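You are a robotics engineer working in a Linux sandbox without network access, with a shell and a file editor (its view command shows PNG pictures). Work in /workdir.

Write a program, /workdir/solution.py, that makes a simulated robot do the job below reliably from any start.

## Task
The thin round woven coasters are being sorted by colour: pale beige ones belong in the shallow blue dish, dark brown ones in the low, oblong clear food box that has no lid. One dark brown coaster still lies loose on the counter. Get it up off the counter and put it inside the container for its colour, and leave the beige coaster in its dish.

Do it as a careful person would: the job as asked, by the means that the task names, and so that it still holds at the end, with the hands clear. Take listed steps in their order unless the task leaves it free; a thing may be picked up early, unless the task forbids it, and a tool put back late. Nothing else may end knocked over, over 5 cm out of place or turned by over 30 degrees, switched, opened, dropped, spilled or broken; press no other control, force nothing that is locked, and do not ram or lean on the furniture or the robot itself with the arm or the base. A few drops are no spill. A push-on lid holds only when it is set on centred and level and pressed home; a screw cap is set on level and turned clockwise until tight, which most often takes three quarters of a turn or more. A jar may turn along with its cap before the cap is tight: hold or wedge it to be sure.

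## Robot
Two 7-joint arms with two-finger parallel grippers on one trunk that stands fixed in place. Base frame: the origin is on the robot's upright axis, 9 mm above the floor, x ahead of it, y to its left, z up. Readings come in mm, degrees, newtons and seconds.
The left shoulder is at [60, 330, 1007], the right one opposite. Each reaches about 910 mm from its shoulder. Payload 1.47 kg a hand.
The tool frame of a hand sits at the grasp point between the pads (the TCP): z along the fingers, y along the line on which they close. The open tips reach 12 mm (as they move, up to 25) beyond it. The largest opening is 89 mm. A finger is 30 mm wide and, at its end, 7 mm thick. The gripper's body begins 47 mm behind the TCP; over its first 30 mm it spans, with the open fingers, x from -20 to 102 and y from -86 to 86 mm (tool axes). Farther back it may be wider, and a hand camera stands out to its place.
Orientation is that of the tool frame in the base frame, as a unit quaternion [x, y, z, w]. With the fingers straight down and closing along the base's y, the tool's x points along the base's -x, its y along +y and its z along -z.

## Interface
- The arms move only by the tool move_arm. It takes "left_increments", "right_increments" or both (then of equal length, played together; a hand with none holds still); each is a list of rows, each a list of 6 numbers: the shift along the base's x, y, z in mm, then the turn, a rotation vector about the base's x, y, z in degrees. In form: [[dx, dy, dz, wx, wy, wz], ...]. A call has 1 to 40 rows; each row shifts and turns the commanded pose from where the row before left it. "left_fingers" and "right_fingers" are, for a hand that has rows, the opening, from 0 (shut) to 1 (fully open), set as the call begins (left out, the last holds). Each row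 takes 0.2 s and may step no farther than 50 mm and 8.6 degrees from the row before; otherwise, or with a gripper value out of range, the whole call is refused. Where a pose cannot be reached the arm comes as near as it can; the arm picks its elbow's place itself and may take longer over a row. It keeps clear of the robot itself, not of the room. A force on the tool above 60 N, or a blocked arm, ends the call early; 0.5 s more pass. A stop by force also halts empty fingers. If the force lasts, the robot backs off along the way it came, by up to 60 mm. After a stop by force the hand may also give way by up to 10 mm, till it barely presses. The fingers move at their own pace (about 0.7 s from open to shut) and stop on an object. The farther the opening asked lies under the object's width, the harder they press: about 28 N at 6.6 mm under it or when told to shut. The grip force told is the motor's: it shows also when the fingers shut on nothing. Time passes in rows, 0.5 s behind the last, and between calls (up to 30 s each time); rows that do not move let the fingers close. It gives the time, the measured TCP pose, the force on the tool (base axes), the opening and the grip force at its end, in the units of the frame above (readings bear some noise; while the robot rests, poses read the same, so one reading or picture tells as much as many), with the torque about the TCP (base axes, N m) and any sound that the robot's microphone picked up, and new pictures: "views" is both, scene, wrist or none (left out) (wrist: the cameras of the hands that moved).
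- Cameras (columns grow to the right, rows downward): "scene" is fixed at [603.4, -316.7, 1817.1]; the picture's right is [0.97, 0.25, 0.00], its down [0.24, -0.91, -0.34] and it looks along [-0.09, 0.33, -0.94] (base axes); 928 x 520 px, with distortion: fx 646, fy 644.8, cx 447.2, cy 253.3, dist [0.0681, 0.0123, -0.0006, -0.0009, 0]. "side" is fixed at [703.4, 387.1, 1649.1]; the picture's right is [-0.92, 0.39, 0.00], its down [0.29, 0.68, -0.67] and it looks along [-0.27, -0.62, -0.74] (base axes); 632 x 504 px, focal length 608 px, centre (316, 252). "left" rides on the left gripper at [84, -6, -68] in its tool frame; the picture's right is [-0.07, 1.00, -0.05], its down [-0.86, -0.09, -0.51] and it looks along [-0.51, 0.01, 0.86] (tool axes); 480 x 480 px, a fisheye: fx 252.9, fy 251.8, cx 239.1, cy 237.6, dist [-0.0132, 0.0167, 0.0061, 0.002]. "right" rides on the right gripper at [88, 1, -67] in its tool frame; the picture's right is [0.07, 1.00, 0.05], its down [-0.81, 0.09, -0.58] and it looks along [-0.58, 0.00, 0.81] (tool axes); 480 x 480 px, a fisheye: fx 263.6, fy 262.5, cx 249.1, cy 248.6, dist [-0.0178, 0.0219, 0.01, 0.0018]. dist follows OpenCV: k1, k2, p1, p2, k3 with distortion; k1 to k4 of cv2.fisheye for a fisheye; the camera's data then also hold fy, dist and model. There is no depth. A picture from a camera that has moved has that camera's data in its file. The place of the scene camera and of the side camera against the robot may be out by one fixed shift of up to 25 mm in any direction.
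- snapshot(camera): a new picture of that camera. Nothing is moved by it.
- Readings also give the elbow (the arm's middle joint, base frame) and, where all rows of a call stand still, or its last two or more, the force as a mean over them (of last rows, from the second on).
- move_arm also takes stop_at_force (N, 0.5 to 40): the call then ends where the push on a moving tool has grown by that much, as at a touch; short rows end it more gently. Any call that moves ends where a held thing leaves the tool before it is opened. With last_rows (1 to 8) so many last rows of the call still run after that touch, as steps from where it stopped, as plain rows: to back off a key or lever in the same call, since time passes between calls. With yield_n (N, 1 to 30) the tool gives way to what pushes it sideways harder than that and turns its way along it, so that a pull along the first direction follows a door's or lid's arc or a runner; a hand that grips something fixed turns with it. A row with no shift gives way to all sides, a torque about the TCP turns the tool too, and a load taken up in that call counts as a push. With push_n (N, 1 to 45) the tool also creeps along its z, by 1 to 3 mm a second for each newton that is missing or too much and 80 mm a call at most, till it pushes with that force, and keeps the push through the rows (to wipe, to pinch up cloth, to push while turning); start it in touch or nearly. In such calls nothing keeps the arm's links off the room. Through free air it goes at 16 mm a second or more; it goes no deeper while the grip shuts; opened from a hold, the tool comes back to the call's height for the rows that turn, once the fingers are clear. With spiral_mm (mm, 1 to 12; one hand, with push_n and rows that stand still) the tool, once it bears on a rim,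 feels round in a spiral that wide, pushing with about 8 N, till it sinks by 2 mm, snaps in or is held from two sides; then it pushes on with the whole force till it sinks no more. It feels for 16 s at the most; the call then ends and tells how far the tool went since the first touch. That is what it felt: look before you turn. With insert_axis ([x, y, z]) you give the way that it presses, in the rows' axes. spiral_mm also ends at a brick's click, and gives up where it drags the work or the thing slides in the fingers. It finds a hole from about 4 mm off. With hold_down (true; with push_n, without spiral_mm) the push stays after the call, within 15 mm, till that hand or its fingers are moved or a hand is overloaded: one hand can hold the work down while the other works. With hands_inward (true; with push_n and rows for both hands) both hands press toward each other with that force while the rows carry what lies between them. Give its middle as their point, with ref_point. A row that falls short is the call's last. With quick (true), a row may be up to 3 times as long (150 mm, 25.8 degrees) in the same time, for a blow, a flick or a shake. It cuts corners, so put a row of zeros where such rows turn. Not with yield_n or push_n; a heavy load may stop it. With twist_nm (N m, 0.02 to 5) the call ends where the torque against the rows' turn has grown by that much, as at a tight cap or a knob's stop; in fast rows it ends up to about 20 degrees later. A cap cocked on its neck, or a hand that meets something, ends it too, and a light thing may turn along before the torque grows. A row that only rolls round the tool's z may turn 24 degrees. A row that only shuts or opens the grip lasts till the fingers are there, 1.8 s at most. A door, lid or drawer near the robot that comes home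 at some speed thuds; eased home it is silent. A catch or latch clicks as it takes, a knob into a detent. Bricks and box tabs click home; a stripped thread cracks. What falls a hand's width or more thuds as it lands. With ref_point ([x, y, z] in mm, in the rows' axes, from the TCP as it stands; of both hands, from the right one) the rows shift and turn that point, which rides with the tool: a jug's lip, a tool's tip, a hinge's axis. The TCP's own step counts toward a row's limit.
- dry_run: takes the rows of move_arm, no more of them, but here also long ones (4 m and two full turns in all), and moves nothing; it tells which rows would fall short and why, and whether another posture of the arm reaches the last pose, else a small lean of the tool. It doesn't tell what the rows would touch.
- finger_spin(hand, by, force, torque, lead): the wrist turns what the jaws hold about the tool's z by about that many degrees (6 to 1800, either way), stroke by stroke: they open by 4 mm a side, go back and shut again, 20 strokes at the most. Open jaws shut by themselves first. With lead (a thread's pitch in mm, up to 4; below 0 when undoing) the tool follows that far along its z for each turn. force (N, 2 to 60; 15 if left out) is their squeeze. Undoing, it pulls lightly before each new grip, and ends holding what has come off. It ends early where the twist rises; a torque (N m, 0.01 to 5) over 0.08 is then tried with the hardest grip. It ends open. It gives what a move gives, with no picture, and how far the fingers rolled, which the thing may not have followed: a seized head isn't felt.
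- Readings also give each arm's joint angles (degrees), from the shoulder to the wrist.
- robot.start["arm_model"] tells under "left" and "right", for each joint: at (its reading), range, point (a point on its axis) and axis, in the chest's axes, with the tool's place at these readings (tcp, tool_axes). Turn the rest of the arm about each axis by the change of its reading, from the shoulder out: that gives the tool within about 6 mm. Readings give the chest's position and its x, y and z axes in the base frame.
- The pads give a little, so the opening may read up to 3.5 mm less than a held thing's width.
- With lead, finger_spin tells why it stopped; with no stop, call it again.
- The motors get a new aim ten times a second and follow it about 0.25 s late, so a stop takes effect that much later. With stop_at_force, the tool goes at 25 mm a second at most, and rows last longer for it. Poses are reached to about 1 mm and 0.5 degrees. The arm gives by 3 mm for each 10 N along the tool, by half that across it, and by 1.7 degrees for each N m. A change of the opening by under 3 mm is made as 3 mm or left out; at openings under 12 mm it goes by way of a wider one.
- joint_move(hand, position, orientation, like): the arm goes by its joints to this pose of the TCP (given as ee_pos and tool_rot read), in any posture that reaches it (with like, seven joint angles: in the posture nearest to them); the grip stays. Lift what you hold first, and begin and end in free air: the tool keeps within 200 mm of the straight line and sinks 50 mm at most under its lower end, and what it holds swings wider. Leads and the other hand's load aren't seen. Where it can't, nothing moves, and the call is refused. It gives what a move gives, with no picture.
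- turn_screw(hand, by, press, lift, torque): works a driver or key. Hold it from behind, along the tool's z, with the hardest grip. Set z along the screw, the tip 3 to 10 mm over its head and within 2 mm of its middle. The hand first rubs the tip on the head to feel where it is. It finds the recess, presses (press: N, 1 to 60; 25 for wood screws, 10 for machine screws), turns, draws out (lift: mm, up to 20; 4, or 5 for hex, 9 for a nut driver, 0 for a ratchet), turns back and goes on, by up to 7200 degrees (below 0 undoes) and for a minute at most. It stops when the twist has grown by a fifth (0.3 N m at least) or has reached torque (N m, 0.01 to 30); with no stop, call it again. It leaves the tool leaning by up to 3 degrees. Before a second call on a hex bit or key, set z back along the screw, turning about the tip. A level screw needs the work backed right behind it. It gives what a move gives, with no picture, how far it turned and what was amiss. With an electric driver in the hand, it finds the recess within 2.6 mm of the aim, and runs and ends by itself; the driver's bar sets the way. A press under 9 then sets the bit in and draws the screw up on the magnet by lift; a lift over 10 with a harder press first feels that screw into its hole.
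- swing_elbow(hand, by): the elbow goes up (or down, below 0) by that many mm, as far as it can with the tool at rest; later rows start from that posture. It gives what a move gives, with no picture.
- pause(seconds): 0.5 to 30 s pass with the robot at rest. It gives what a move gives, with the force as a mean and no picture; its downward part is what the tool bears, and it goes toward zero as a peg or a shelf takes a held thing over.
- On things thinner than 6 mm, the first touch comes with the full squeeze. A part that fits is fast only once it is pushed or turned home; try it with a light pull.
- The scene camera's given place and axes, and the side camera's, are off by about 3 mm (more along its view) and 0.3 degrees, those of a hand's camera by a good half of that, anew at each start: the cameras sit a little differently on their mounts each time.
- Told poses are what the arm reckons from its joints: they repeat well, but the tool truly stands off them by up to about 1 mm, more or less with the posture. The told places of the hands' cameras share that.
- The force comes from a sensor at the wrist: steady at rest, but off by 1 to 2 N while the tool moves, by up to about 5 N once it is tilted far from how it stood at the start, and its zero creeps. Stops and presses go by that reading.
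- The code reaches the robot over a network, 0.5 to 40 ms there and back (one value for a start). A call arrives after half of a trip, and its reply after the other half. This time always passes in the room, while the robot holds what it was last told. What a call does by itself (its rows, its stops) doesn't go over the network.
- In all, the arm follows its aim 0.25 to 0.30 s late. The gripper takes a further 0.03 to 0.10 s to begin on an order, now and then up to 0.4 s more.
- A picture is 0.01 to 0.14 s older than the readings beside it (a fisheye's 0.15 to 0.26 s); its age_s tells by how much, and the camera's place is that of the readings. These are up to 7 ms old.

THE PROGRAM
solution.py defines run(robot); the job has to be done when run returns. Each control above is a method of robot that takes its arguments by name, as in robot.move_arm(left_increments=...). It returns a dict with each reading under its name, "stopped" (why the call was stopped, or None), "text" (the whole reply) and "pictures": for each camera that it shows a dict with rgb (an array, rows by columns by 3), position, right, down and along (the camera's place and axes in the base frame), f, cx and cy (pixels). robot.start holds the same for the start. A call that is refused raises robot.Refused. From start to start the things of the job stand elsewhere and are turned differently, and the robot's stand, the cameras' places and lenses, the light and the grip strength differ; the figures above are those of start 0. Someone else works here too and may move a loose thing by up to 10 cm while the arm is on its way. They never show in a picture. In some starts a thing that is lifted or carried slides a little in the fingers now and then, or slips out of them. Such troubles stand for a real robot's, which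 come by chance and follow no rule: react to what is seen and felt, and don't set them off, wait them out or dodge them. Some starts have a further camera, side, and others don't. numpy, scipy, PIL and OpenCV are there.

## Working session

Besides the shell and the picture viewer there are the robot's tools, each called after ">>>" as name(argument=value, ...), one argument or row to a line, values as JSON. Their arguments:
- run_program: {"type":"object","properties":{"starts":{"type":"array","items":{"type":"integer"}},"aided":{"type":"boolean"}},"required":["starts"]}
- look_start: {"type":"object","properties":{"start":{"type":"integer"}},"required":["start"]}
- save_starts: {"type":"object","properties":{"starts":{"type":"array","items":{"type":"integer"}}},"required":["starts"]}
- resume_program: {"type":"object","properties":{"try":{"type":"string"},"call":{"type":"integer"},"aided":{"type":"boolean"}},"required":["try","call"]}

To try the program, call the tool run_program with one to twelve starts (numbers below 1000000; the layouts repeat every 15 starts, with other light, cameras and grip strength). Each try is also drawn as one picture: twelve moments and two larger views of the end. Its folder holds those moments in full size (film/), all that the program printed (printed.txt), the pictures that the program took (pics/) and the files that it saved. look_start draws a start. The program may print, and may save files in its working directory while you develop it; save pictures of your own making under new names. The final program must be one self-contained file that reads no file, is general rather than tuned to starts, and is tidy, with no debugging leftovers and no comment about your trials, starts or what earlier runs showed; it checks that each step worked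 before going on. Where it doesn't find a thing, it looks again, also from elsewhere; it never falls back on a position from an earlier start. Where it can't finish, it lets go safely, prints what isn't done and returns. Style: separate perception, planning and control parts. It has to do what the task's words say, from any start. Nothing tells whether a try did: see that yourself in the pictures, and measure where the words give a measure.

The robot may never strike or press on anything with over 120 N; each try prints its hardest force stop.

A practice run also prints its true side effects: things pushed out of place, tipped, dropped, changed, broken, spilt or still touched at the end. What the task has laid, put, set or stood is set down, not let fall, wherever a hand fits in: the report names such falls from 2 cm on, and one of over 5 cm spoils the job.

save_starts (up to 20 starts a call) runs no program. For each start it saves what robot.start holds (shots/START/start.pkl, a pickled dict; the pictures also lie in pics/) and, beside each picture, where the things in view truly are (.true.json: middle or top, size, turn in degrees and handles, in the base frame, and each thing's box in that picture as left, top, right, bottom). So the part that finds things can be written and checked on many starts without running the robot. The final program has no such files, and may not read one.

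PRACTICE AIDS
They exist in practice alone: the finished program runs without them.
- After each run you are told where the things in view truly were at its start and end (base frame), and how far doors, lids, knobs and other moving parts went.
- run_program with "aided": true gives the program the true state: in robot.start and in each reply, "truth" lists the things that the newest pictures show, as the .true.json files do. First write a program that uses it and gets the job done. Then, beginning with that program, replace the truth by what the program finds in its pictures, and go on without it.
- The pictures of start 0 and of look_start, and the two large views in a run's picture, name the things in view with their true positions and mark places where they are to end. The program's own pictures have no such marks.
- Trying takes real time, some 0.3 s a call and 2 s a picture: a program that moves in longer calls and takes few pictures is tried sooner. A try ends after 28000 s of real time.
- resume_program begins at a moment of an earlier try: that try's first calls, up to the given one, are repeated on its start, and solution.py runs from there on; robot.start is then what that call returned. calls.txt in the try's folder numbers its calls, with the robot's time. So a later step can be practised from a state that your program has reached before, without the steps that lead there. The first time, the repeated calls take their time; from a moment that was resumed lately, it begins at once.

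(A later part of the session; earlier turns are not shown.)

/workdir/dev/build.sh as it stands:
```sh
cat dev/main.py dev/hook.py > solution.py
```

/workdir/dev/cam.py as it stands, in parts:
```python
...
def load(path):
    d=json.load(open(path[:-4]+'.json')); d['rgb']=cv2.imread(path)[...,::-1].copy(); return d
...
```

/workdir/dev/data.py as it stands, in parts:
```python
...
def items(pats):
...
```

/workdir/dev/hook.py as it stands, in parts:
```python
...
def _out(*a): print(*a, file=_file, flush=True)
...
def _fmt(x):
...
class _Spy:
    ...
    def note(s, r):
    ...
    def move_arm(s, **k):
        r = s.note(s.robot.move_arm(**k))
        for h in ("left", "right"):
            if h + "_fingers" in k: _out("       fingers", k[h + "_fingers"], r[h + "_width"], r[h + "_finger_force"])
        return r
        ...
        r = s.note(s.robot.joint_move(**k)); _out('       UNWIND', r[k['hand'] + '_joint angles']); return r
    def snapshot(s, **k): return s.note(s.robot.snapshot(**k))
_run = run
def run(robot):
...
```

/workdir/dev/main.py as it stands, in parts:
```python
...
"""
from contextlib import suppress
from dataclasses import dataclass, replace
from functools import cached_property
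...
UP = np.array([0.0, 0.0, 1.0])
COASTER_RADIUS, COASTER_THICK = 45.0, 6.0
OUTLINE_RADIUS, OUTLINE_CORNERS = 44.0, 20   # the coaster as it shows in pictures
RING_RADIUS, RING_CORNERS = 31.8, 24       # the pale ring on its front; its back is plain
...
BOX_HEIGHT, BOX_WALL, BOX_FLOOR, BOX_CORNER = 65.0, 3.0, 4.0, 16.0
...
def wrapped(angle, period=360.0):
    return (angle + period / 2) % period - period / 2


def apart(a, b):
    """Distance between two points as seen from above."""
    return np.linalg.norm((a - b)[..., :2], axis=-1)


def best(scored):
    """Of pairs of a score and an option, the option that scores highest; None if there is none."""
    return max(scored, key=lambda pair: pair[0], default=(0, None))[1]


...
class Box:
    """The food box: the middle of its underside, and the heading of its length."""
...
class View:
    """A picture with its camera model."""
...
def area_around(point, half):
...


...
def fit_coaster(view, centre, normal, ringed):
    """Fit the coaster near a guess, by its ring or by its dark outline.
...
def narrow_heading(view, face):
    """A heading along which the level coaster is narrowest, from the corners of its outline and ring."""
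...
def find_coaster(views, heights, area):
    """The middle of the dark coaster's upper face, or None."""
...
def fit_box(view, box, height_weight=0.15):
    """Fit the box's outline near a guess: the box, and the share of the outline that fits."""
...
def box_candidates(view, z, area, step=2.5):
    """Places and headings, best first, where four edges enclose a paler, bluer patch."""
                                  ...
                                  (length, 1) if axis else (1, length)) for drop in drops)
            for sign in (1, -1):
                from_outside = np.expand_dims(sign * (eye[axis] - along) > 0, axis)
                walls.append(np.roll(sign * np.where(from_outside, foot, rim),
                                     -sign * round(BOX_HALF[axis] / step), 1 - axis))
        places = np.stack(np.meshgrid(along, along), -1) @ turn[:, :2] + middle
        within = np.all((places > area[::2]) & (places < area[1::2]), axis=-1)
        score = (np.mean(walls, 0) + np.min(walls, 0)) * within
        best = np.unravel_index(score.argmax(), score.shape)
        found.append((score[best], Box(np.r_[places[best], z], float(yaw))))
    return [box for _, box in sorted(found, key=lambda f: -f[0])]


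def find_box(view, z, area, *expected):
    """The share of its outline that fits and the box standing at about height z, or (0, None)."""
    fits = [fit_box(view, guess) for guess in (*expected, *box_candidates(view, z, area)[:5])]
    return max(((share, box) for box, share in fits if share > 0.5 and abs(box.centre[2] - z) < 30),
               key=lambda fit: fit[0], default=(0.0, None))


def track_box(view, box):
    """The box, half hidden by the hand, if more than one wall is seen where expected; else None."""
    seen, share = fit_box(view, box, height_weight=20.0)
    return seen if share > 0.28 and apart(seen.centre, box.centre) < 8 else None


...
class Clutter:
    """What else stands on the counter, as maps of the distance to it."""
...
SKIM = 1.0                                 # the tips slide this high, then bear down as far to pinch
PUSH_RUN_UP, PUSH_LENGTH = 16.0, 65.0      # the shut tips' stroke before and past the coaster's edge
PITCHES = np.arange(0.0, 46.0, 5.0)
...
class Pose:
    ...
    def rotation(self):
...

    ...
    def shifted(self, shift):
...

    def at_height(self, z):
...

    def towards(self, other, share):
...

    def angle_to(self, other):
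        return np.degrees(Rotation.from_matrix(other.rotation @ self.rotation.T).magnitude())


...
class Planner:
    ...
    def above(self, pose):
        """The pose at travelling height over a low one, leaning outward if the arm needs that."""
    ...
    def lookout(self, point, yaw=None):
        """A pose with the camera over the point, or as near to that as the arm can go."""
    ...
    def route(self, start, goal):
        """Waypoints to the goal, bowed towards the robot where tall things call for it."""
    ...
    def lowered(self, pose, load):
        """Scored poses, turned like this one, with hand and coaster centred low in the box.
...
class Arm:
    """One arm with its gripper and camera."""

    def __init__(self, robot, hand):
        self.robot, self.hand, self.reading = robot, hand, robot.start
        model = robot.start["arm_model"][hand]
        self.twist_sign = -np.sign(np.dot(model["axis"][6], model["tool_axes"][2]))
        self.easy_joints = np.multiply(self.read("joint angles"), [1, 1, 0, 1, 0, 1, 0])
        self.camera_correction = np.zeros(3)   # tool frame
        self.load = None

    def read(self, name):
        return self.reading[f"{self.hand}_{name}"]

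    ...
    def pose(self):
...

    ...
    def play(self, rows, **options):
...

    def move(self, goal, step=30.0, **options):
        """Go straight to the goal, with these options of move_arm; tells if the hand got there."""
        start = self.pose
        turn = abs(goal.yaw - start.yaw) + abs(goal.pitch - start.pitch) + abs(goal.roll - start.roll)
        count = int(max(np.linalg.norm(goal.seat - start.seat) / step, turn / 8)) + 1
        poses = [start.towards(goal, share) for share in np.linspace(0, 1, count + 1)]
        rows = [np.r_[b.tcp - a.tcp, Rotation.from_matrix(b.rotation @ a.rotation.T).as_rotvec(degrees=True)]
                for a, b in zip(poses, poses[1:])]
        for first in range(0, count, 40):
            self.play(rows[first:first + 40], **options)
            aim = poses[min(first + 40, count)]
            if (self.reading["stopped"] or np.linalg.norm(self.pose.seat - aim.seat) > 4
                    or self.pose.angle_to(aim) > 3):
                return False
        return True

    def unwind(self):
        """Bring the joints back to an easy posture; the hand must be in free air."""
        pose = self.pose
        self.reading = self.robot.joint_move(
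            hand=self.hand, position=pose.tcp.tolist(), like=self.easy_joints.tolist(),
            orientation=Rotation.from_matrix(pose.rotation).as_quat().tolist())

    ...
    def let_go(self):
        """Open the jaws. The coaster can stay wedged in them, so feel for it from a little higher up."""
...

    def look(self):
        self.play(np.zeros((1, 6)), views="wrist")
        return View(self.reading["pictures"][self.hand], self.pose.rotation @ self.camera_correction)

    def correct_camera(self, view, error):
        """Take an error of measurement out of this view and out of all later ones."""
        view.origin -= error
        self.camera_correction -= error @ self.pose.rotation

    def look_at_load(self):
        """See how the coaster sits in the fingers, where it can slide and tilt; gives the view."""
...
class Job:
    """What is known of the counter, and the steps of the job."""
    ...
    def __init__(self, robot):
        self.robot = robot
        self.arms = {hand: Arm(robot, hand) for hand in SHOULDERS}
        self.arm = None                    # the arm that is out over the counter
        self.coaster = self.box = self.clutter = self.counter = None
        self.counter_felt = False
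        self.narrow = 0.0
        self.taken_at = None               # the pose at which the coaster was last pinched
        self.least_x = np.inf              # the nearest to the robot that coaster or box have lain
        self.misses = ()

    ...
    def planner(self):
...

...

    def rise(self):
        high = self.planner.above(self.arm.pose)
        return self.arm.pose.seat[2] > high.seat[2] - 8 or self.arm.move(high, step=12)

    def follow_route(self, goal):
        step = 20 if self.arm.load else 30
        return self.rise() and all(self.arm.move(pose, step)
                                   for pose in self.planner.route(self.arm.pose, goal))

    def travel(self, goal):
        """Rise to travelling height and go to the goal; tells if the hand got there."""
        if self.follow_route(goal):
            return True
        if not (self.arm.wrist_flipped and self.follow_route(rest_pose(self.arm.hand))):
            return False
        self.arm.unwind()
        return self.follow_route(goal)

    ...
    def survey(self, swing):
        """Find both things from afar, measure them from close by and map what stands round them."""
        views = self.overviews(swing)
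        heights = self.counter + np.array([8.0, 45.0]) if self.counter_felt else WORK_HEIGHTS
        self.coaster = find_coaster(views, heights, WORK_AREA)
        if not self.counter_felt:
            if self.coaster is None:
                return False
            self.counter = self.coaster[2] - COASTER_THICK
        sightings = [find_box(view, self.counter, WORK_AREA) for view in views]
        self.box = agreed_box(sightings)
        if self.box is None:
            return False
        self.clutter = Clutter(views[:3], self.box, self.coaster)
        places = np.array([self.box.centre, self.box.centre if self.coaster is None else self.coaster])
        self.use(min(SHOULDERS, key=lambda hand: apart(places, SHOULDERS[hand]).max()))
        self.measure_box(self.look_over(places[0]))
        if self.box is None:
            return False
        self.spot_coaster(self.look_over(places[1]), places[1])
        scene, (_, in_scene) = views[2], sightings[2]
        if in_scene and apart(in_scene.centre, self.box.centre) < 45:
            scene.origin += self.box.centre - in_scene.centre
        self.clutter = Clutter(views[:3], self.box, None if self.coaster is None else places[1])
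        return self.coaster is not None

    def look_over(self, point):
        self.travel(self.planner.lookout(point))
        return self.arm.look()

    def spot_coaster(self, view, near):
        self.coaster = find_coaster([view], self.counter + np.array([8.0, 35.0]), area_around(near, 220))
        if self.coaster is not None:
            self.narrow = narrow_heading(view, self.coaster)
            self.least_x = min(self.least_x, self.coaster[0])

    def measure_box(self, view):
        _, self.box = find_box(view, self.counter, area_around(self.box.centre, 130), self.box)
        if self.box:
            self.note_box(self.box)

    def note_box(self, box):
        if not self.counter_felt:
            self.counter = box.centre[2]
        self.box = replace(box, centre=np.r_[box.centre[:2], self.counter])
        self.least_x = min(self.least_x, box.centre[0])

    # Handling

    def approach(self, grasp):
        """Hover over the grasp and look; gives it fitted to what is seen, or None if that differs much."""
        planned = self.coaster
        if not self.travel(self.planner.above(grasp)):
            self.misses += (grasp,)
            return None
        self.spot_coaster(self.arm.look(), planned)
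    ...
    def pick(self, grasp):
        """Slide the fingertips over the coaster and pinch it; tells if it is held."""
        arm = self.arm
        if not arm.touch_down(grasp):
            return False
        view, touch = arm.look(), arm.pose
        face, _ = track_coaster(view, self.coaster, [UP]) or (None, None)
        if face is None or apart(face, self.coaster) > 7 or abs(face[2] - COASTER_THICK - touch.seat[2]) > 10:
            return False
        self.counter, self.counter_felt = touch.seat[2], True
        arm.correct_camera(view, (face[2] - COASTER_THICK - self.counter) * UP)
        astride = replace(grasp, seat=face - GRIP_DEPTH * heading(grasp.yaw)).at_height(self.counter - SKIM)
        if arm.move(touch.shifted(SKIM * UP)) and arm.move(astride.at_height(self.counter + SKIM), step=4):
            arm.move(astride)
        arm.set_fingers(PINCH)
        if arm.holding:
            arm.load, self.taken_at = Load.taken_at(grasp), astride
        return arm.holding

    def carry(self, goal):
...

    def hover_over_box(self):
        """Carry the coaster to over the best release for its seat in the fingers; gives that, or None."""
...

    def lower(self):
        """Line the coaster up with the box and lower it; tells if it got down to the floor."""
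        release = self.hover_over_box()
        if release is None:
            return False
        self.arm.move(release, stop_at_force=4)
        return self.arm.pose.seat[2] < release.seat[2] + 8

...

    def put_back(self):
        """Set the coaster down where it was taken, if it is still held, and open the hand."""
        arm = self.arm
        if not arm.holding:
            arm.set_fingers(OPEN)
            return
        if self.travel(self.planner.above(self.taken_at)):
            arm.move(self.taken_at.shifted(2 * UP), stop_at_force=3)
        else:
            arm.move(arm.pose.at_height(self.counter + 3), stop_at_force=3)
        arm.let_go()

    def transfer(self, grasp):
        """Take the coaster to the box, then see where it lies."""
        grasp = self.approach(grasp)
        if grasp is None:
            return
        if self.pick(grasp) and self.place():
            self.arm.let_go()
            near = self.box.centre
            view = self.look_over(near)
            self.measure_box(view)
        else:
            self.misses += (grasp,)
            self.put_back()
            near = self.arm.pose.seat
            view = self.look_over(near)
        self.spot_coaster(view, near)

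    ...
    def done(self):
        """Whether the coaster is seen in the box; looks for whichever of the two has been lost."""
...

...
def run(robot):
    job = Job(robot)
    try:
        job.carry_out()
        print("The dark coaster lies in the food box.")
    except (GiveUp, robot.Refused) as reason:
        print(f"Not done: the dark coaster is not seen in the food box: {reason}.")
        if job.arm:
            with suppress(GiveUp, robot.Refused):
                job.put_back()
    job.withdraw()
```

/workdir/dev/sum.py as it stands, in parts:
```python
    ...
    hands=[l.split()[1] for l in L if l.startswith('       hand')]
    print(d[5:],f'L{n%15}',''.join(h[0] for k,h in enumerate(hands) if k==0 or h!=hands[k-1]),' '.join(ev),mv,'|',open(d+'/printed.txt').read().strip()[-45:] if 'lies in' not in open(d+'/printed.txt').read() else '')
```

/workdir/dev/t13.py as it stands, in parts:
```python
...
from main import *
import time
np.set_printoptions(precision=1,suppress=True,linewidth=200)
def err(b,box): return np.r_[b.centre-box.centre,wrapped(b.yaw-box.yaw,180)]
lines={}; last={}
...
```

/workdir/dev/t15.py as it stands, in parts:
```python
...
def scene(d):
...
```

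View /workdir/dev/o.png

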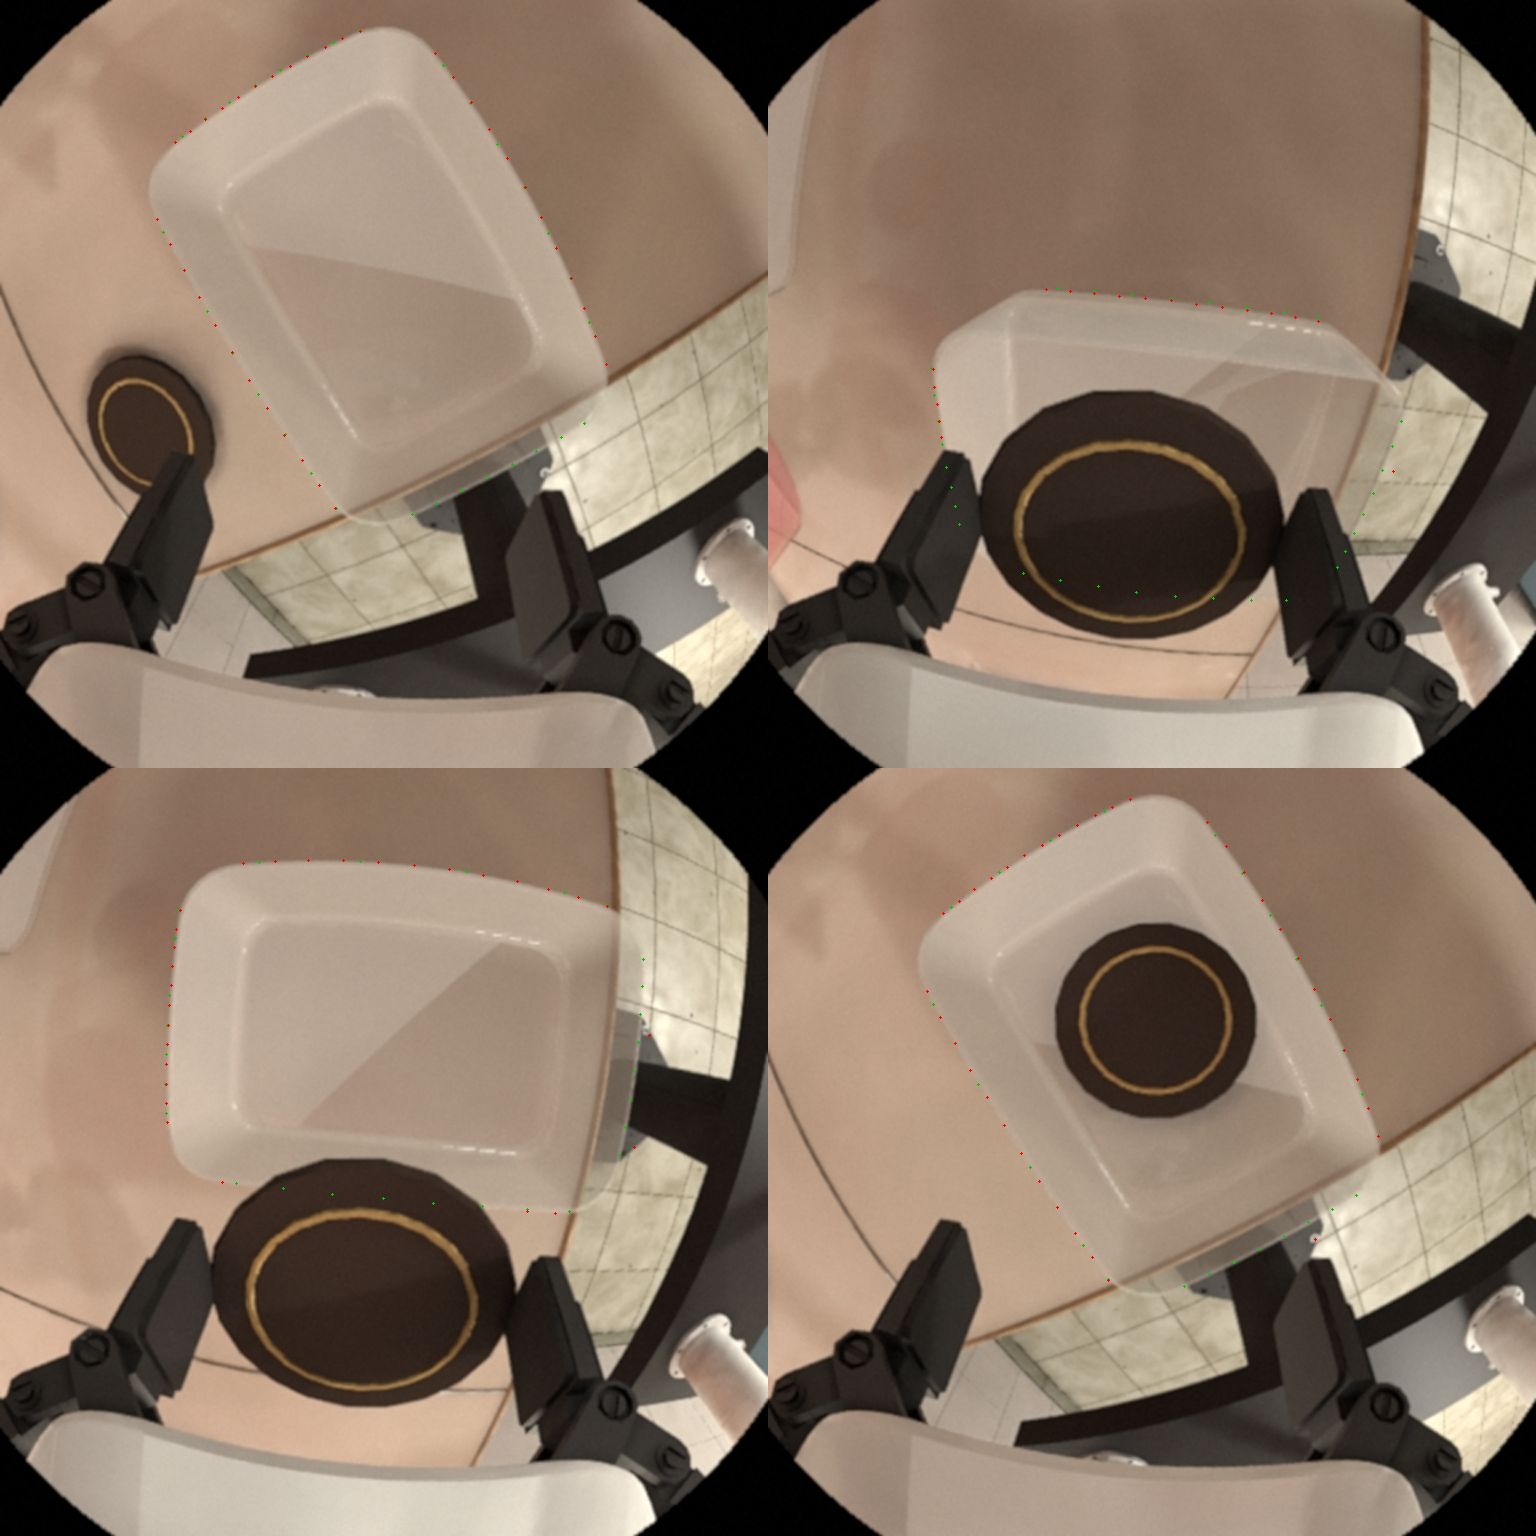

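```bash
cd /workdir && cat > dev/settle.py <<'E'

def _carry_out(s):
    s.done(); arm = s.arm
    here = arm.pose
    for step in (20, 35, 45):
        for wait in (0.0, 0.15, 0.3):
            arm.move(replace(here.shifted([-40, 140, 0]), yaw=here.yaw + 20))
            arm.move(here, step=step)
            p0 = arm.pose; t0 = arm.reading["time"]
            _time.sleep(wait)
            r = s.robot.snapshot(camera=arm.hand)
            f0 = fit_coaster(View(r["pictures"][arm.hand]), s.coaster, UP, True)
            f1 = fit_coaster(arm.look(), s.coaster, UP, True)
            _out("SETTLE", step, wait, "dt", round(r.get("time", 0) - t0, 2), "age", r["pictures"][arm.hand].get("age_s"), _fmt(arm.pose.seat - p0.seat), round(arm.pose.angle_to(p0), 2), "picture", _fmt(f0[0] - f1[0]), f0[1])
    _out(list(r))
Job.carry_out = _carry_out
E
cat dev/main.py dev/hook.py dev/settle.py > solution.py
```

```text
(no output)
```

>>> run_program(
  starts=[12,3,14],
  aided=true,
)

```text
start 12: the program ran to its end; ended at 66 s after 47 calls; force stops 0; side effects: none; picture: runs/033_start12/film.png
truly, at the start (base frame, mm): woven coaster middle [625.0, 212.0, 932.0], turned -180.0 degrees; foodbox top [624.0, -13.0, 933.0], turned -150.0 degrees; food box middle [624.0, -13.0, 961.0], turned -150.0 degrees
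truly, at the end (base frame, mm): woven coaster middle [625.0, 212.0, 932.0], turned -180.0 degrees; foodbox top [624.0, -13.0, 933.0], turned -150.0 degrees; back left burner knob middle [541.0, -511.0, 837.0], turned to 0.0 degrees (shut 0.0, open 180.0)
truly, parts that move: back left burner knob turns from 0 (shut) to 180 (open) degrees: 0 at the start, 0 to 0 on the way, 0 at the end; blender pulse button slides from 0 (shut) to 4 (open) mm: -0 at the start, -0 to -0 on the way, -0 at the end
The dark coaster lies in the food box.

start 3: the program ran to its end; ended at 71 s after 47 calls; force stops 0; side effects: none; picture: runs/033_start3/film.png
truly, at the start (base frame, mm): woven coaster middle [597.0, 258.0, 918.0], turned -171.0 degrees; foodbox top [648.0, -18.0, 919.0], turned -106.0 degrees
truly, at the end (base frame, mm): woven coaster middle [597.0, 258.0, 918.0], turned -171.0 degrees; foodbox top [648.0, -18.0, 919.0], turned -106.0 degrees; woven coaster middle [627.0, 397.0, 928.0], turned -88.0 degrees; shallow dish middle [627.0, 397.0, 930.0], turned -88.0 degrees; back left burner knob middle [471.0, -502.0, 823.0], turned to 0.0 degrees (shut 0.0, open 180.0)
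truly, parts that move: back left burner knob turns from 0 (shut) to 180 (open) degrees: 0 at the start, 0 to 0 on the way, 0 at the end; blender pulse button slides from 0 (shut) to 4 (open) mm: -0 at the start, -0 to -0 on the way, -0 at the end; blender high button slides from 0 (shut) to 4 (open) mm: -0 at the start, -0 to -0 on the way, -0 at the end
The dark coaster lies in the food box.

start 14: the program ran to its end; ended at 73 s after 47 calls; force stops 0; side effects: none; picture: runs/033_start14/film.png
truly, at the start (base frame, mm): woven coaster middle [641.0, 94.0, 931.0], turned 95.0 degrees; foodbox top [729.0, -178.0, 932.0], turned 30.0 degrees
truly, at the end (base frame, mm): woven coaster middle [641.0, 94.0, 931.0], turned 95.0 degrees; foodbox top [729.0, -178.0, 932.0], turned 30.0 degrees; food box middle [729.0, -178.0, 961.0], turned 30.0 degrees
The dark coaster lies in the food box.
```

```bash
cd /workdir && grep -h -E "SETTLE|^\['" runs/033_*/trace.txt | cut -c1-250
```

```text
SETTLE 20 0.0 dt -28.7 age 0.252 [-0.1, 0.53, -0.2] 0.11 picture [1.45, -1.94, 0.57] 1.0
SETTLE 20 0.15 dt -33.2 age 0.25 [-0.2, 0.4, -0.2] 0.0 picture [0.02, -0.6, 0.08] 1.0
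SETTLE 20 0.3 dt -37.9 age 0.24 [0.13, 0.77, -0.02] 0.16 picture [0.23, 0.38, -0.01] 1.0
SETTLE 35 0.0 dt -42.1 age 0.234 [-0.2, 0.47, -0.0] 0.11 picture [1.22, -1.79, 1.55] 1.0
SETTLE 35 0.15 dt -46.1 age 0.234 [-0.05, 0.4, 0.18] 0.47 picture [0.49, -0.45, 0.53] 1.0
SETTLE 35 0.3 dt -50.1 age 0.26 [-0.07, 0.47, -0.02] 0.16 picture [0.05, 0.43, 0.11] 1.0
SETTLE 45 0.0 dt -54.4 age 0.236 [-0.2, 0.4, -0.2] 0.16 picture [0.36, -0.3, 0.39] 1.0
SETTLE 45 0.15 dt -58.5 age 0.253 [-0.28, -0.16, -0.33] 0.2 picture [0.56, 0.58, 0.11] 1.0
SETTLE 45 0.3 dt -62.4 age 0.256 [-0.48, -0.56, 0.07] 0.2 picture [-0.3, -0.73, 0.14] 1.0
['stopped', 'text', 'taken', 'truth', 'pictures']
SETTLE 20 0.0 dt -30.3 age 0.186 [0.24, -0.12, 0.99] 0.16 picture [-0.74, 0.08, -0.63] 1.0
SETTLE 20 0.15 dt -35.0 age 0.193 [-0.07, 0.35, 0.31] 0.18 picture [-0.03, -0.07, 0.4] 1.0
SETTLE 20 0.3 dt -40.0 age 0.192 [0.81, -0.33, 0.01] 0.11 picture [-0.16, 0.08, -0.19] 1.0
SETTLE 35 0.0 dt -44.4 age 0.195 [-0.08, 0.05, -0.39] 0.16 picture [-0.48, 0.17, 0.21] 1.0
SETTLE 35 0.15 dt -48.4 age 0.188 [0.32, 0.15, 0.31] 0.16 picture [0.58, -0.45, 0.64] 1.0
SETTLE 35 0.3 dt -53.3 age 0.204 [0.0, -0.8, -0.1] 0.0 picture [0.03, 0.41, 0.13] 1.0
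SETTLE 45 0.0 dt -58.6 age 0.193 [-0.1, 0.2, 0.1] 0.0 picture [0.69, -0.35, 0.92] 1.0
SETTLE 45 0.15 dt -62.5 age 0.213 [0.52, -0.6, 0.98] 0.2 picture [1.44, -1.57, 1.78] 1.0
SETTLE 45 0.3 dt -67.4 age 0.196 [0.51, -0.23, 0.21] 0.11 picture [-0.28, 0.42, -0.51] 1.0
['stopped', 'text', 'taken', 'truth', 'pictures']
SETTLE 20 0.0 dt -29.1 age 0.221 [-0.2, 0.27, -0.0] 0.11 picture [0.79, -0.48, 0.58] 1.0
SETTLE 20 0.15 dt -33.6 age 0.212 [-0.3, 0.27, -0.0] 0.11 picture [-0.07, -0.33, -0.35] 1.0
SETTLE 20 0.3 dt -38.3 age 0.231 [-0.23, 0.27, 0.02] 0.16 picture [-0.09, 0.22, -0.01] 1.0
SETTLE 35 0.0 dt -42.9 age 0.225 [-0.17, 0.57, -0.02] 0.16 picture [0.26, 0.26, 0.12] 1.0
SETTLE 35 0.15 dt -48.4 age 0.222 [0.0, -0.1, -0.1] 0.0 picture [0.02, 0.03, -0.11] 1.0
SETTLE 35 0.3 dt -54.0 age 0.236 [0.0, 0.0, 0.0] 0.0 picture [-0.03, -0.04, -0.03] 1.0
SETTLE 45 0.0 dt -58.1 age 0.229 [-0.1, -0.03, -0.0] 0.11 picture [1.0, 0.19, 0.12] 1.0
SETTLE 45 0.15 dt -62.6 age 0.21 [-0.09, -0.17, 0.3] 0.12 picture [0.26, -1.26, 0.28] 1.0
SETTLE 45 0.3 dt -67.3 age 0.209 [0.5, -0.8, -0.2] 0.0 picture [0.1, 0.91, 0.18] 1.0
['stopped', 'text', 'taken', 'truth', 'pictures']
```

```bash
cd /workdir && cp dev/main.py dev/main_v6.py && python3 - <<'E'
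s=open('dev/main.py').read()
def rep(a,b):
    global s
    assert s.count(a)==1,(s.count(a),a)
    s=s.replace(a,b)
def between(a,b,new):
    global s
    i=s.index(a); j=s.index(b,i)
    s=s[:i]+new+s[j:]
rep('from contextlib import suppress\n','import time\nfrom contextlib import suppress\n')
between('def find_box(','def track_box(','''def find_box(view, z, area, *expected, slack=30.0):
    """The share of its outline that fits and the box standing within slack of height z, or (0, None)."""
    fits = [fit_box(view, guess) for guess in (*expected, *box_candidates(view, z, area)[:5])]
    return max(((share, box) for box, share in fits if share > 0.5 and abs(box.centre[2] - z) < slack),
               key=lambda fit: fit[0], default=(0.0, None))


''')
rep('''        best = np.unravel_index(score.argmax(), score.shape)
        found.append((score[best], Box(np.r_[places[best], z], float(yaw))))''','''        peak = np.unravel_index(score.argmax(), score.shape)
        found.append((score[peak], Box(np.r_[places[peak], z], float(yaw))))''')
open('dev/main.py','w').write(s)
E
cat > dev/t29.py <<'E'
import sys,pickle,glob; sys.path.insert(0,'/workdir/dev')
import main as M, numpy as np
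from scipy.spatial.transform import Rotation
from multiprocessing import Pool
def one(d):
    try: log=pickle.load(open(d+'/log.pkl','rb'))
    except Exception: return []
    close=[]
    for r in log:
        t=r.get('truth') or []
        if isinstance(t,dict): t=t.get('things',[])
        for cam,p in r['pictures'].items():
            if cam in('left','right') and p['position'][2]<1200: close.append((M.View(p),t))
    if len(close)<2: return []
    try:
        b=[x for x in close[0][1] if x['name']=='foodbox'][0]
        c=[x for x in close[1][1] if x['name']=='woven coaster'][0]
    except IndexError: return []
    z=b['top'][2]-4
    face=M.find_coaster([close[1][0]],[z+8,z+35],M.area_around(np.array(c['centre']),220))
    if face is None: return []
    share,box=M.find_box(close[0][0],face[2]-6,M.area_around(np.array(b['top'])+[5,-5,0],130),slack=SL)
    if box is None: return [(int(d.split('start')[1]),0,99,99,99,99,0)]
    return [(int(d.split('start')[1]),share,*(box.centre-b['top'])[:2],box.centre[2]-(face[2]-6),face[2]-6-z,M.wrapped(box.yaw-b['yaw'],180))]
SL=float(sys.argv[1])
if __name__=='__main__':
    R=np.array(sum(Pool(4).map(one,sorted(x for a in sys.argv[2:] for x in glob.glob(f'/workdir/runs/{a}_start*'))),[]))
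    np.set_printoptions(precision=2,suppress=True); print(len(R),R.mean(0),R.std(0),sep='\n')
    for k in (np.hypot(R[:,2],R[:,3]),abs(R[:,4]),abs(R[:,5]),-R[:,1]): print(R[np.argsort(-k)[:5]])
E
python3 dev/t29.py 8 010 011 012 026 027 028 029 030 032
```

```text
90
[36.27  0.84  0.08 -0.57 -0.71  0.18  0.14]
[29.86  0.12  1.68  1.49  0.57  1.93  0.37]
[[ 26.     0.94   4.31  -4.24  -1.36   3.65   0.34]
 [ 26.     0.83   4.33  -4.08  -0.67   2.28   0.09]
 [ 26.     0.83   4.21  -4.11  -0.89   2.59   0.11]
 [ 26.     0.68   3.48  -3.94  -0.07   2.66   0.14]
 [109.     1.    -3.64  -0.81  -0.5   -3.32  -0.21]]
[[31.    0.74  0.5  -2.61 -2.39  0.16  0.38]
 [ 2.    1.    0.06  1.3  -2.21  3.32  0.15]
 [69.    0.65  0.46 -1.6  -1.97  1.29  0.39]
 [ 1.    0.78  0.04 -0.81 -1.92 -0.68  0.62]
 [58.    0.75 -2.57 -2.12 -1.83 -2.14 -0.38]]
[[ 5.    0.75  0.53 -0.08 -0.56 -4.85  0.43]
 [18.    0.97  0.53 -3.19 -1.41  4.57  0.32]
 [25.    1.   -1.58 -0.85 -0.97 -4.34 -0.4 ]
 [26.    0.94  4.31 -4.24 -1.36  3.65  0.34]
 [46.    0.75  1.92 -0.28 -1.32 -3.59  0.41]]
[[65.    0.65 -0.4   0.14 -1.77 -2.42  0.45]
 [69.    0.65  0.46 -1.6  -1.97  1.29  0.39]
 [54.    0.66  1.68 -1.51 -1.37  1.29  0.49]
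 [54.    0.66  1.83 -1.11  0.26  1.08  0.4 ]
 [24.    0.67 -0.41 -0.04  0.23  3.03  0.38]]
```

```bash
cd /workdir && python3 - <<'E'
s=open('dev/main.py').read()
def rep(a,b):
    global s
    assert s.count(a)==1,(s.count(a),a)
    s=s.replace(a,b)
def between(a,b,new):
    global s
    i=s.index(a); j=s.index(b,i)
    s=s[:i]+new+s[j:]
between('        self.measure_box(self.look_over(places[0]))','    def look_over(','''        over_box, over_coaster = (self.look_over(place) for place in places)
        self.spot_coaster(over_coaster, places[1])
        if self.coaster is None:
            return False
        self.measure_box(over_box)
        if self.box is None:
            return False
        scene, (_, in_scene) = views[2], sightings[2]
        if in_scene and apart(in_scene.centre, self.box.centre) < 45:
            scene.origin += self.box.centre - in_scene.centre
        self.clutter = Clutter(views[:3], self.box, places[1])
        return True

''')
between('    def spot_coaster(','    # Handling','''    def spot_coaster(self, view, near):
        self.coaster = find_coaster([view], self.counter + np.array([8.0, 35.0]), area_around(near, 220))
        if self.coaster is None:
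            return
        self.narrow = narrow_heading(view, self.coaster)
        self.least_x = min(self.least_x, self.coaster[0])
        if not self.counter_felt:
            self.counter = self.coaster[2] - COASTER_THICK

    def measure_box(self, view):
        _, self.box = find_box(view, self.counter, area_around(self.box.centre, 130), self.box, slack=8.0)
        if self.box:
            self.note_box(self.box)

    def note_box(self, box):
        self.box = replace(box, centre=np.r_[box.centre[:2], self.counter])
        self.least_x = min(self.least_x, box.centre[0])

''')
rep('''        self.counter, self.counter_felt = touch.seat[2], True
''','''        self.counter, self.counter_felt = touch.seat[2], True
        self.note_box(self.box)
''')
between('    def move(self, goal','    def unwind(','''    def move(self, *path, step=30.0, **options):
        """Go straight from pose to pose, with these options of move_arm; tells if the hand got there."""
        poses = [self.pose]
        for goal in path:
            poses += poses[-1].steps_to(goal, step)
        rows = [np.r_[b.tcp - a.tcp, Rotation.from_matrix(b.rotation @ a.rotation.T).as_rotvec(degrees=True)]
                for a, b in zip(poses, poses[1:])]
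        for first in range(0, len(rows), self.MOST_ROWS):
            self.play(rows[first:first + self.MOST_ROWS], **options)
            aim = poses[min(first + self.MOST_ROWS, len(rows))]
            if (self.reading["stopped"] or np.linalg.norm(self.pose.seat - aim.seat) > 4
                    or self.pose.angle_to(aim) > 3):
                return False
        return True

''')
rep('''    """One arm with its gripper and camera."""
''','''    """One arm with its gripper and camera."""
    MOST_ROWS = 40
    CAMERA_LAG = 0.26                      # seconds
''')
rep('''    def angle_to(self, other):''','''    def steps_to(self, other, step):
        """Evenly spaced poses up to the other one, no more than this step and 8 degrees apart."""
        turn = abs(other.yaw - self.yaw) + abs(other.pitch - self.pitch) + abs(other.roll - self.roll)
        count = int(max(np.linalg.norm(other.seat - self.seat) / step, turn / 8)) + 1
        return [self.towards(other, done / count) for done in range(1, count + 1)]

    def angle_to(self, other):''')
between('    def look(self):','    def correct_camera(','''    def look(self):
        time.sleep(self.CAMERA_LAG)
        picture = self.robot.snapshot(camera=self.hand)["pictures"][self.hand]
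        return View(picture, self.pose.rotation @ self.camera_correction)

''')
between('    def rise(self):','    def travel(','''    def rise(self):
        high = self.planner.above(self.arm.pose)
        return self.arm.pose.seat[2] > high.seat[2] - 8 or self.arm.move(high, step=18)

    def follow_route(self, goal):
        return self.rise() and self.arm.move(*self.planner.route(self.arm.pose, goal))

''')
between('    def lower(self):','    def put_back(','''    def lower(self, release):
        """Line the release up with the box and go down to it; tells if the coaster got to the floor."""
        arm, high = self.arm, self.arm.pose
        release = best(self.planner.lowered(release, arm.load))
        if release is None:
            return False
        entry = replace(high, seat=release.seat).at_height(high.seat[2] - 6)
        inside = release.at_height(self.counter + BOX_HEIGHT - ENTRY_DEPTH)
        if arm.move(entry, inside, step=20):
            arm.move(release, stop_at_force=4)
        return arm.holding and arm.pose.seat[2] < release.seat[2] + 8

    def place(self):
        """Bring the coaster down into the box by sight; tells if it is there."""
        arm = self.arm
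        for attempt in range(self.LOWERINGS):
            release = self.box and self.hover_over_box()
            if release is None:
                return False
            confirmed = track_box(arm.look_at_load(), self.box)
            if confirmed:
                self.note_box(confirmed)
            if (confirmed or attempt > 0) and self.lower(release):
                return True
            if not (arm.holding and self.carry(self.planner.lookout(self.box.centre, arm.pose.yaw))):
                return False
            self.measure_box(arm.look_at_load())
        return False

''')
rep('''PUSH_RUN_UP, PUSH_LENGTH''' + ''' = 16.0''','''ENTRY_DEPTH = 22.0                         # the tips have ample play down to this far under the box's rim
PUSH_RUN_UP, PUSH_LENGTH = 16.0''')
open('dev/main.py','w').write(s)
h=open('dev/hook.py').read()
h=h.replace('''    def snapshot(s, **k): return s.note(s.robot.snapshot(**k))''','''    def snapshot(s, **k):
        r = s.robot.snapshot(**k); s.note({**s.last, "stopped": None, **r}); return r''')
h=h.replace('''        r = s.note(s.robot.move_arm(**k))
''','''        r = s.last = s.note(s.robot.move_arm(**k))
''').replace("s.n = 0\n","s.n = 0; s.last = s.start\n")
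open('dev/hook.py','w').write(h)
E
grep -n "\.move(" dev/main.py; sh dev/build.sh
```

```text
778:        return (self.move(pose.shifted(12 * UP), stop_at_force=4)
779:                and not self.move(pose.shifted(-12 * UP), step=2, stop_at_force=3))
790:            self.move(low.shifted(9 * UP))
795:            self.move(low.shifted(2 * UP))
863:        return self.arm.pose.seat[2] > high.seat[2] - 8 or self.arm.move(high, step=18)
866:        return self.rise() and self.arm.move(*self.planner.route(self.arm.pose, goal))
893:            arm.move(rest_pose(hand, swing))
977:        if arm.move(touch.shifted(SKIM * UP)) and arm.move(astride.at_height(self.counter + SKIM), step=4):
978:            arm.move(astride)
1002:        if arm.move(entry, inside, step=20):
1003:            arm.move(release, stop_at_force=4)
1030:            arm.move(self.taken_at.shifted(2 * UP), stop_at_force=3)
1032:            arm.move(arm.pose.at_height(self.counter + 3), stop_at_force=3)
1057:            arm.move(arm.pose.shifted(1.2 * UP))
1058:            arm.move(arm.pose.shifted(way), step=5, stop_at_force=6)
1059:            arm.move(arm.pose.shifted(-0.1 * way))
```

```bash
cd /workdir && python3 - <<'E'
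s=open('dev/main.py').read()
def rep(a,b):
    global s
    assert s.count(a)==1,(s.count(a),a)
    s=s.replace(a,b)
rep('''        inside = release.at_height(self.counter + BOX_HEIGHT - ENTRY_DEPTH)
        if arm.move(entry, inside, step=20):
            arm.move(release, stop_at_force=4)
        return arm.holding and arm.pose.seat[2] < release.seat[2] + 8
''','''        free = (entry.seat[2] - self.counter - BOX_HEIGHT + ENTRY_DEPTH) / (entry.seat[2] - release.seat[2])
        if arm.move(entry, entry.towards(release, min(free, 1)), step=20) and arm.holding:
            arm.move(release, stop_at_force=4)
        return arm.pose.seat[2] < release.seat[2] + 8
''')
rep('''        if self.pick(grasp) and self.place():
            self.arm.let_go()''','''        self.set_down = self.pick(grasp) and self.place()
        if self.set_down:
            self.arm.let_go()''')
rep('''        self.least_x = np.inf  ''','''        self.set_down = False              # whether it was then held all the way down into the box
        self.least_x = np.inf  ''')
rep('''        print("The dark coaster lies in the food box.")
''','''        print("The dark coaster has been set down in the food box." if job.set_down else
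              "Not done properly: the dark coaster lies in the food box, but it slipped and fell in.")
''')
open('dev/main.py','w').write(s)
t=open('dev/sum.py').read().replace("'lies in' not in","'has been set down' not in")
open('dev/sum.py','w').write(t)
E
sh dev/build.sh
```

```text
(no output)
```

>>> run_program(
  starts=[102,103,105,106,107,110,111,112,113,114,116,119],
  aided=true,
)

```text
start 102: the program ran to its end; ended at 56 s after 32 calls; force stops 0; side effects: none; picture: runs/034_start102/film.png
truly, at the start (base frame, mm): woven coaster middle [625.0, 212.0, 932.0], turned -180.0 degrees; foodbox top [624.0, -13.0, 933.0], turned -150.0 degrees; food box middle [624.0, -13.0, 961.0], turned -150.0 degrees
truly, at the end (base frame, mm): woven coaster middle [623.0, -13.0, 936.0], turned 131.0 degrees; foodbox top [624.0, -13.0, 933.0], turned -150.0 degrees; back left burner knob middle [541.0, -511.0, 837.0], turned to 0.0 degrees (shut 0.0, open 180.0)
truly, parts that move: back left burner knob turns from 0 (shut) to 180 (open) degrees: 0 at the start, 0 to 0 on the way, 0 at the end
The dark coaster has been set down in the food box.

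start 103: the program ran to its end; ended at 58 s after 32 calls; force stops 0; side effects: none; picture: runs/034_start103/film.png
truly, at the start (base frame, mm): woven coaster middle [604.0, 152.0, 926.0], turned -122.0 degrees; foodbox top [623.0, -4.0, 927.0], turned 5.0 degrees; food box middle [623.0, -4.0, 955.0], turned 5.0 degrees
truly, at the end (base frame, mm): woven coaster middle [623.0, -3.0, 930.0], turned -163.0 degrees; foodbox top [623.0, -4.0, 927.0], turned 5.0 degrees; woven coaster middle [666.0, 450.0, 936.0], turned -86.0 degrees; shallow dish middle [666.0, 450.0, 937.0], turned -86.0 degrees
The dark coaster has been set down in the food box.

start 105: the program ran to its end; ended at 56 s after 32 calls; force stops 0; side effects: none; picture: runs/034_start105/film.png
truly, at the start (base frame, mm): woven coaster middle [762.0, -27.0, 914.0], turned -79.0 degrees; foodbox top [571.0, -172.0, 915.0], turned 126.0 degrees; food box middle [571.0, -172.0, 944.0], turned 126.0 degrees
truly, at the end (base frame, mm): woven coaster middle [569.0, -172.0, 918.0], turned -88.0 degrees; foodbox top [571.0, -172.0, 915.0], turned 126.0 degrees; food box middle [571.0, -172.0, 944.0], turned 126.0 degrees
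The dark coaster has been set down in the food box.

start 106: the program ran to its end; ended at 58 s after 32 calls; force stops 0; side effects: none; picture: runs/034_start106/film.png
truly, at the start (base frame, mm): woven coaster middle [600.0, 250.0, 932.0], turned 128.0 degrees; foodbox top [668.0, 96.0, 933.0], turned -173.0 degrees; food box middle [668.0, 96.0, 961.0], turned -173.0 degrees
truly, at the end (base frame, mm): woven coaster middle [667.0, 96.0, 936.0], turned 36.0 degrees; foodbox top [668.0, 96.0, 933.0], turned -173.0 degrees; woven coaster middle [699.0, 495.0, 942.0], turned -85.0 degrees; shallow dish middle [699.0, 495.0, 944.0], turned -85.0 degrees; back left burner knob middle [544.0, -475.0, 837.0], turned to 0.0 degrees (shut 0.0, open 180.0); food box middle [668.0, 96.0, 961.0], turned -173.0 degrees
truly, parts that move: back left burner knob turns from 0 (shut) to 180 (open) degrees: 0 at the start, 0 to 0 on the way, 0 at the end
The dark coaster has been set down in the food box.

start 107: the program ran to its end; ended at 59 s after 32 calls; force stops 0; side effects: none; picture: runs/034_start107/film.png
truly, at the start (base frame, mm): woven coaster middle [682.0, 147.0, 928.0], turned 30.0 degrees; foodbox top [762.0, -87.0, 929.0], turned -116.0 degrees
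truly, at the end (base frame, mm): woven coaster middle [762.0, -87.0, 932.0], turned -37.0 degrees; foodbox top [763.0, -87.0, 929.0], turned -116.0 degrees
The dark coaster has been set down in the food box.

start 110: the program ran to its end; ended at 73 s after 41 calls; force stops 0; side effects: none; picture: runs/034_start110/film.png
truly, at the start (base frame, mm): woven coaster middle [607.0, 144.0, 925.0], turned -92.0 degrees; foodbox top [596.0, -119.0, 926.0], turned -4.0 degrees; food box middle [596.0, -119.0, 955.0], turned -4.0 degrees
truly, at the end (base frame, mm): woven coaster middle [596.0, -117.0, 929.0], turned -173.0 degrees; foodbox top [596.0, -119.0, 926.0], turned -4.0 degrees; food box middle [596.0, -119.0, 955.0], turned -4.0 degrees; woven coaster middle [708.0, 385.0, 936.0], turned -90.0 degrees; shallow dish middle [708.0, 385.0, 937.0], turned -90.0 degrees
truly, parts that move: blender pulse button slides from 0 (shut) to 4 (open) mm: -0 at the start, -0 to -0 on the way, -0 at the end; igniter button slides from 0 (shut) to 4 (open) mm: -0 at the start, -0 to -0 on the way, -0 at the end
The dark coaster has been set down in the food box.

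start 111: the program ran to its end; ended at 60 s after 32 calls; force stops 0; side effects: none; picture: runs/034_start111/film.png
truly, at the start (base frame, mm): woven coaster middle [653.0, 214.0, 924.0], turned -168.0 degrees; foodbox top [706.0, 35.0, 925.0], turned -52.0 degrees; food box middle [706.0, 35.0, 953.0], turned -52.0 degrees
truly, at the end (base frame, mm): woven coaster middle [710.0, 28.0, 928.0], turned -177.0 degrees; foodbox top [706.0, 35.0, 925.0], turned -52.0 degrees; woven coaster middle [656.0, 488.0, 934.0], turned -84.0 degrees; shallow dish middle [656.0, 488.0, 936.0], turned -84.0 degrees; back left burner knob middle [524.0, -519.0, 829.0], turned to 0.0 degrees (shut 0.0, open 180.0)
truly, parts that move: back left burner knob turns from 0 (shut) to 180 (open) degrees: 0 at the start, 0 to 0 on the way, 0 at the end
The dark coaster has been set down in the food box.

start 112: the program ran to its end; ended at 76 s after 45 calls; force stops 0; side effects: none; picture: runs/034_start112/film.png
truly, at the start (base frame, mm): woven coaster middle [623.0, 135.0, 921.0], turned 84.0 degrees; foodbox top [612.0, -32.0, 922.0], turned 59.0 degrees; food box middle [612.0, -32.0, 951.0], turned 59.0 degrees
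truly, at the end (base frame, mm): woven coaster middle [610.0, -33.0, 925.0], turned 1.0 degrees; foodbox top [612.0, -32.0, 922.0], turned 59.0 degrees; woven coaster middle [740.0, 392.0, 932.0], turned -95.0 degrees; shallow dish middle [740.0, 392.0, 933.0], turned -95.0 degrees
The dark coaster has been set down in the food box.

start 113: the program ran to its end; ended at 58 s after 32 calls; force stops 0; side effects: none; picture: runs/034_start113/film.png
truly, at the start (base frame, mm): woven coaster middle [642.0, 152.0, 919.0], turned -29.0 degrees; foodbox top [693.0, -129.0, 920.0], turned -59.0 degrees
truly, at the end (base frame, mm): woven coaster middle [693.0, -129.0, 923.0], turned -26.0 degrees; foodbox top [693.0, -129.0, 920.0], turned -59.0 degrees; food box middle [693.0, -129.0, 948.0], turned -59.0 degrees
The dark coaster has been set down in the food box.

start 114: the program ran to its end; ended at 61 s after 32 calls; force stops 0; side effects: none; picture: runs/034_start114/film.png
truly, at the start (base frame, mm): woven coaster middle [779.0, 96.0, 932.0], turned -124.0 degrees; foodbox top [641.0, -143.0, 933.0], turned -150.0 degrees; food box middle [641.0, -143.0, 962.0], turned -150.0 degrees
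truly, at the end (base frame, mm): woven coaster middle [640.0, -142.0, 936.0], turned 155.0 degrees; foodbox top [641.0, -143.0, 933.0], turned -150.0 degrees; food box middle [641.0, -143.0, 962.0], turned -150.0 degrees
The dark coaster has been set down in the food box.

start 116: the program ran to its end; ended at 63 s after 33 calls; force stops 0; side effects: none; picture: runs/034_start116/film.png
truly, at the start (base frame, mm): woven coaster middle [679.0, 104.0, 931.0], turned -176.0 degrees; foodbox top [711.0, -35.0, 932.0], turned -180.0 degrees
truly, at the end (base frame, mm): woven coaster middle [719.0, -34.0, 935.0], turned -169.0 degrees; foodbox top [711.0, -35.0, 932.0], turned -180.0 degrees
The dark coaster has been set down in the food box.

start 119: the program ran to its end; ended at 74 s after 41 calls; force stops 0; side effects: none; picture: runs/034_start119/film.png
truly, at the start (base frame, mm): woven coaster middle [641.0, 94.0, 931.0], turned 95.0 degrees; foodbox top [729.0, -178.0, 932.0], turned 30.0 degrees
truly, at the end (base frame, mm): woven coaster middle [735.0, -172.0, 935.0], turned 19.0 degrees; foodbox top [729.0, -178.0, 932.0], turned 30.0 degrees; food box middle [729.0, -178.0, 961.0], turned 30.0 degrees
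The dark coaster has been set down in the food box.
```

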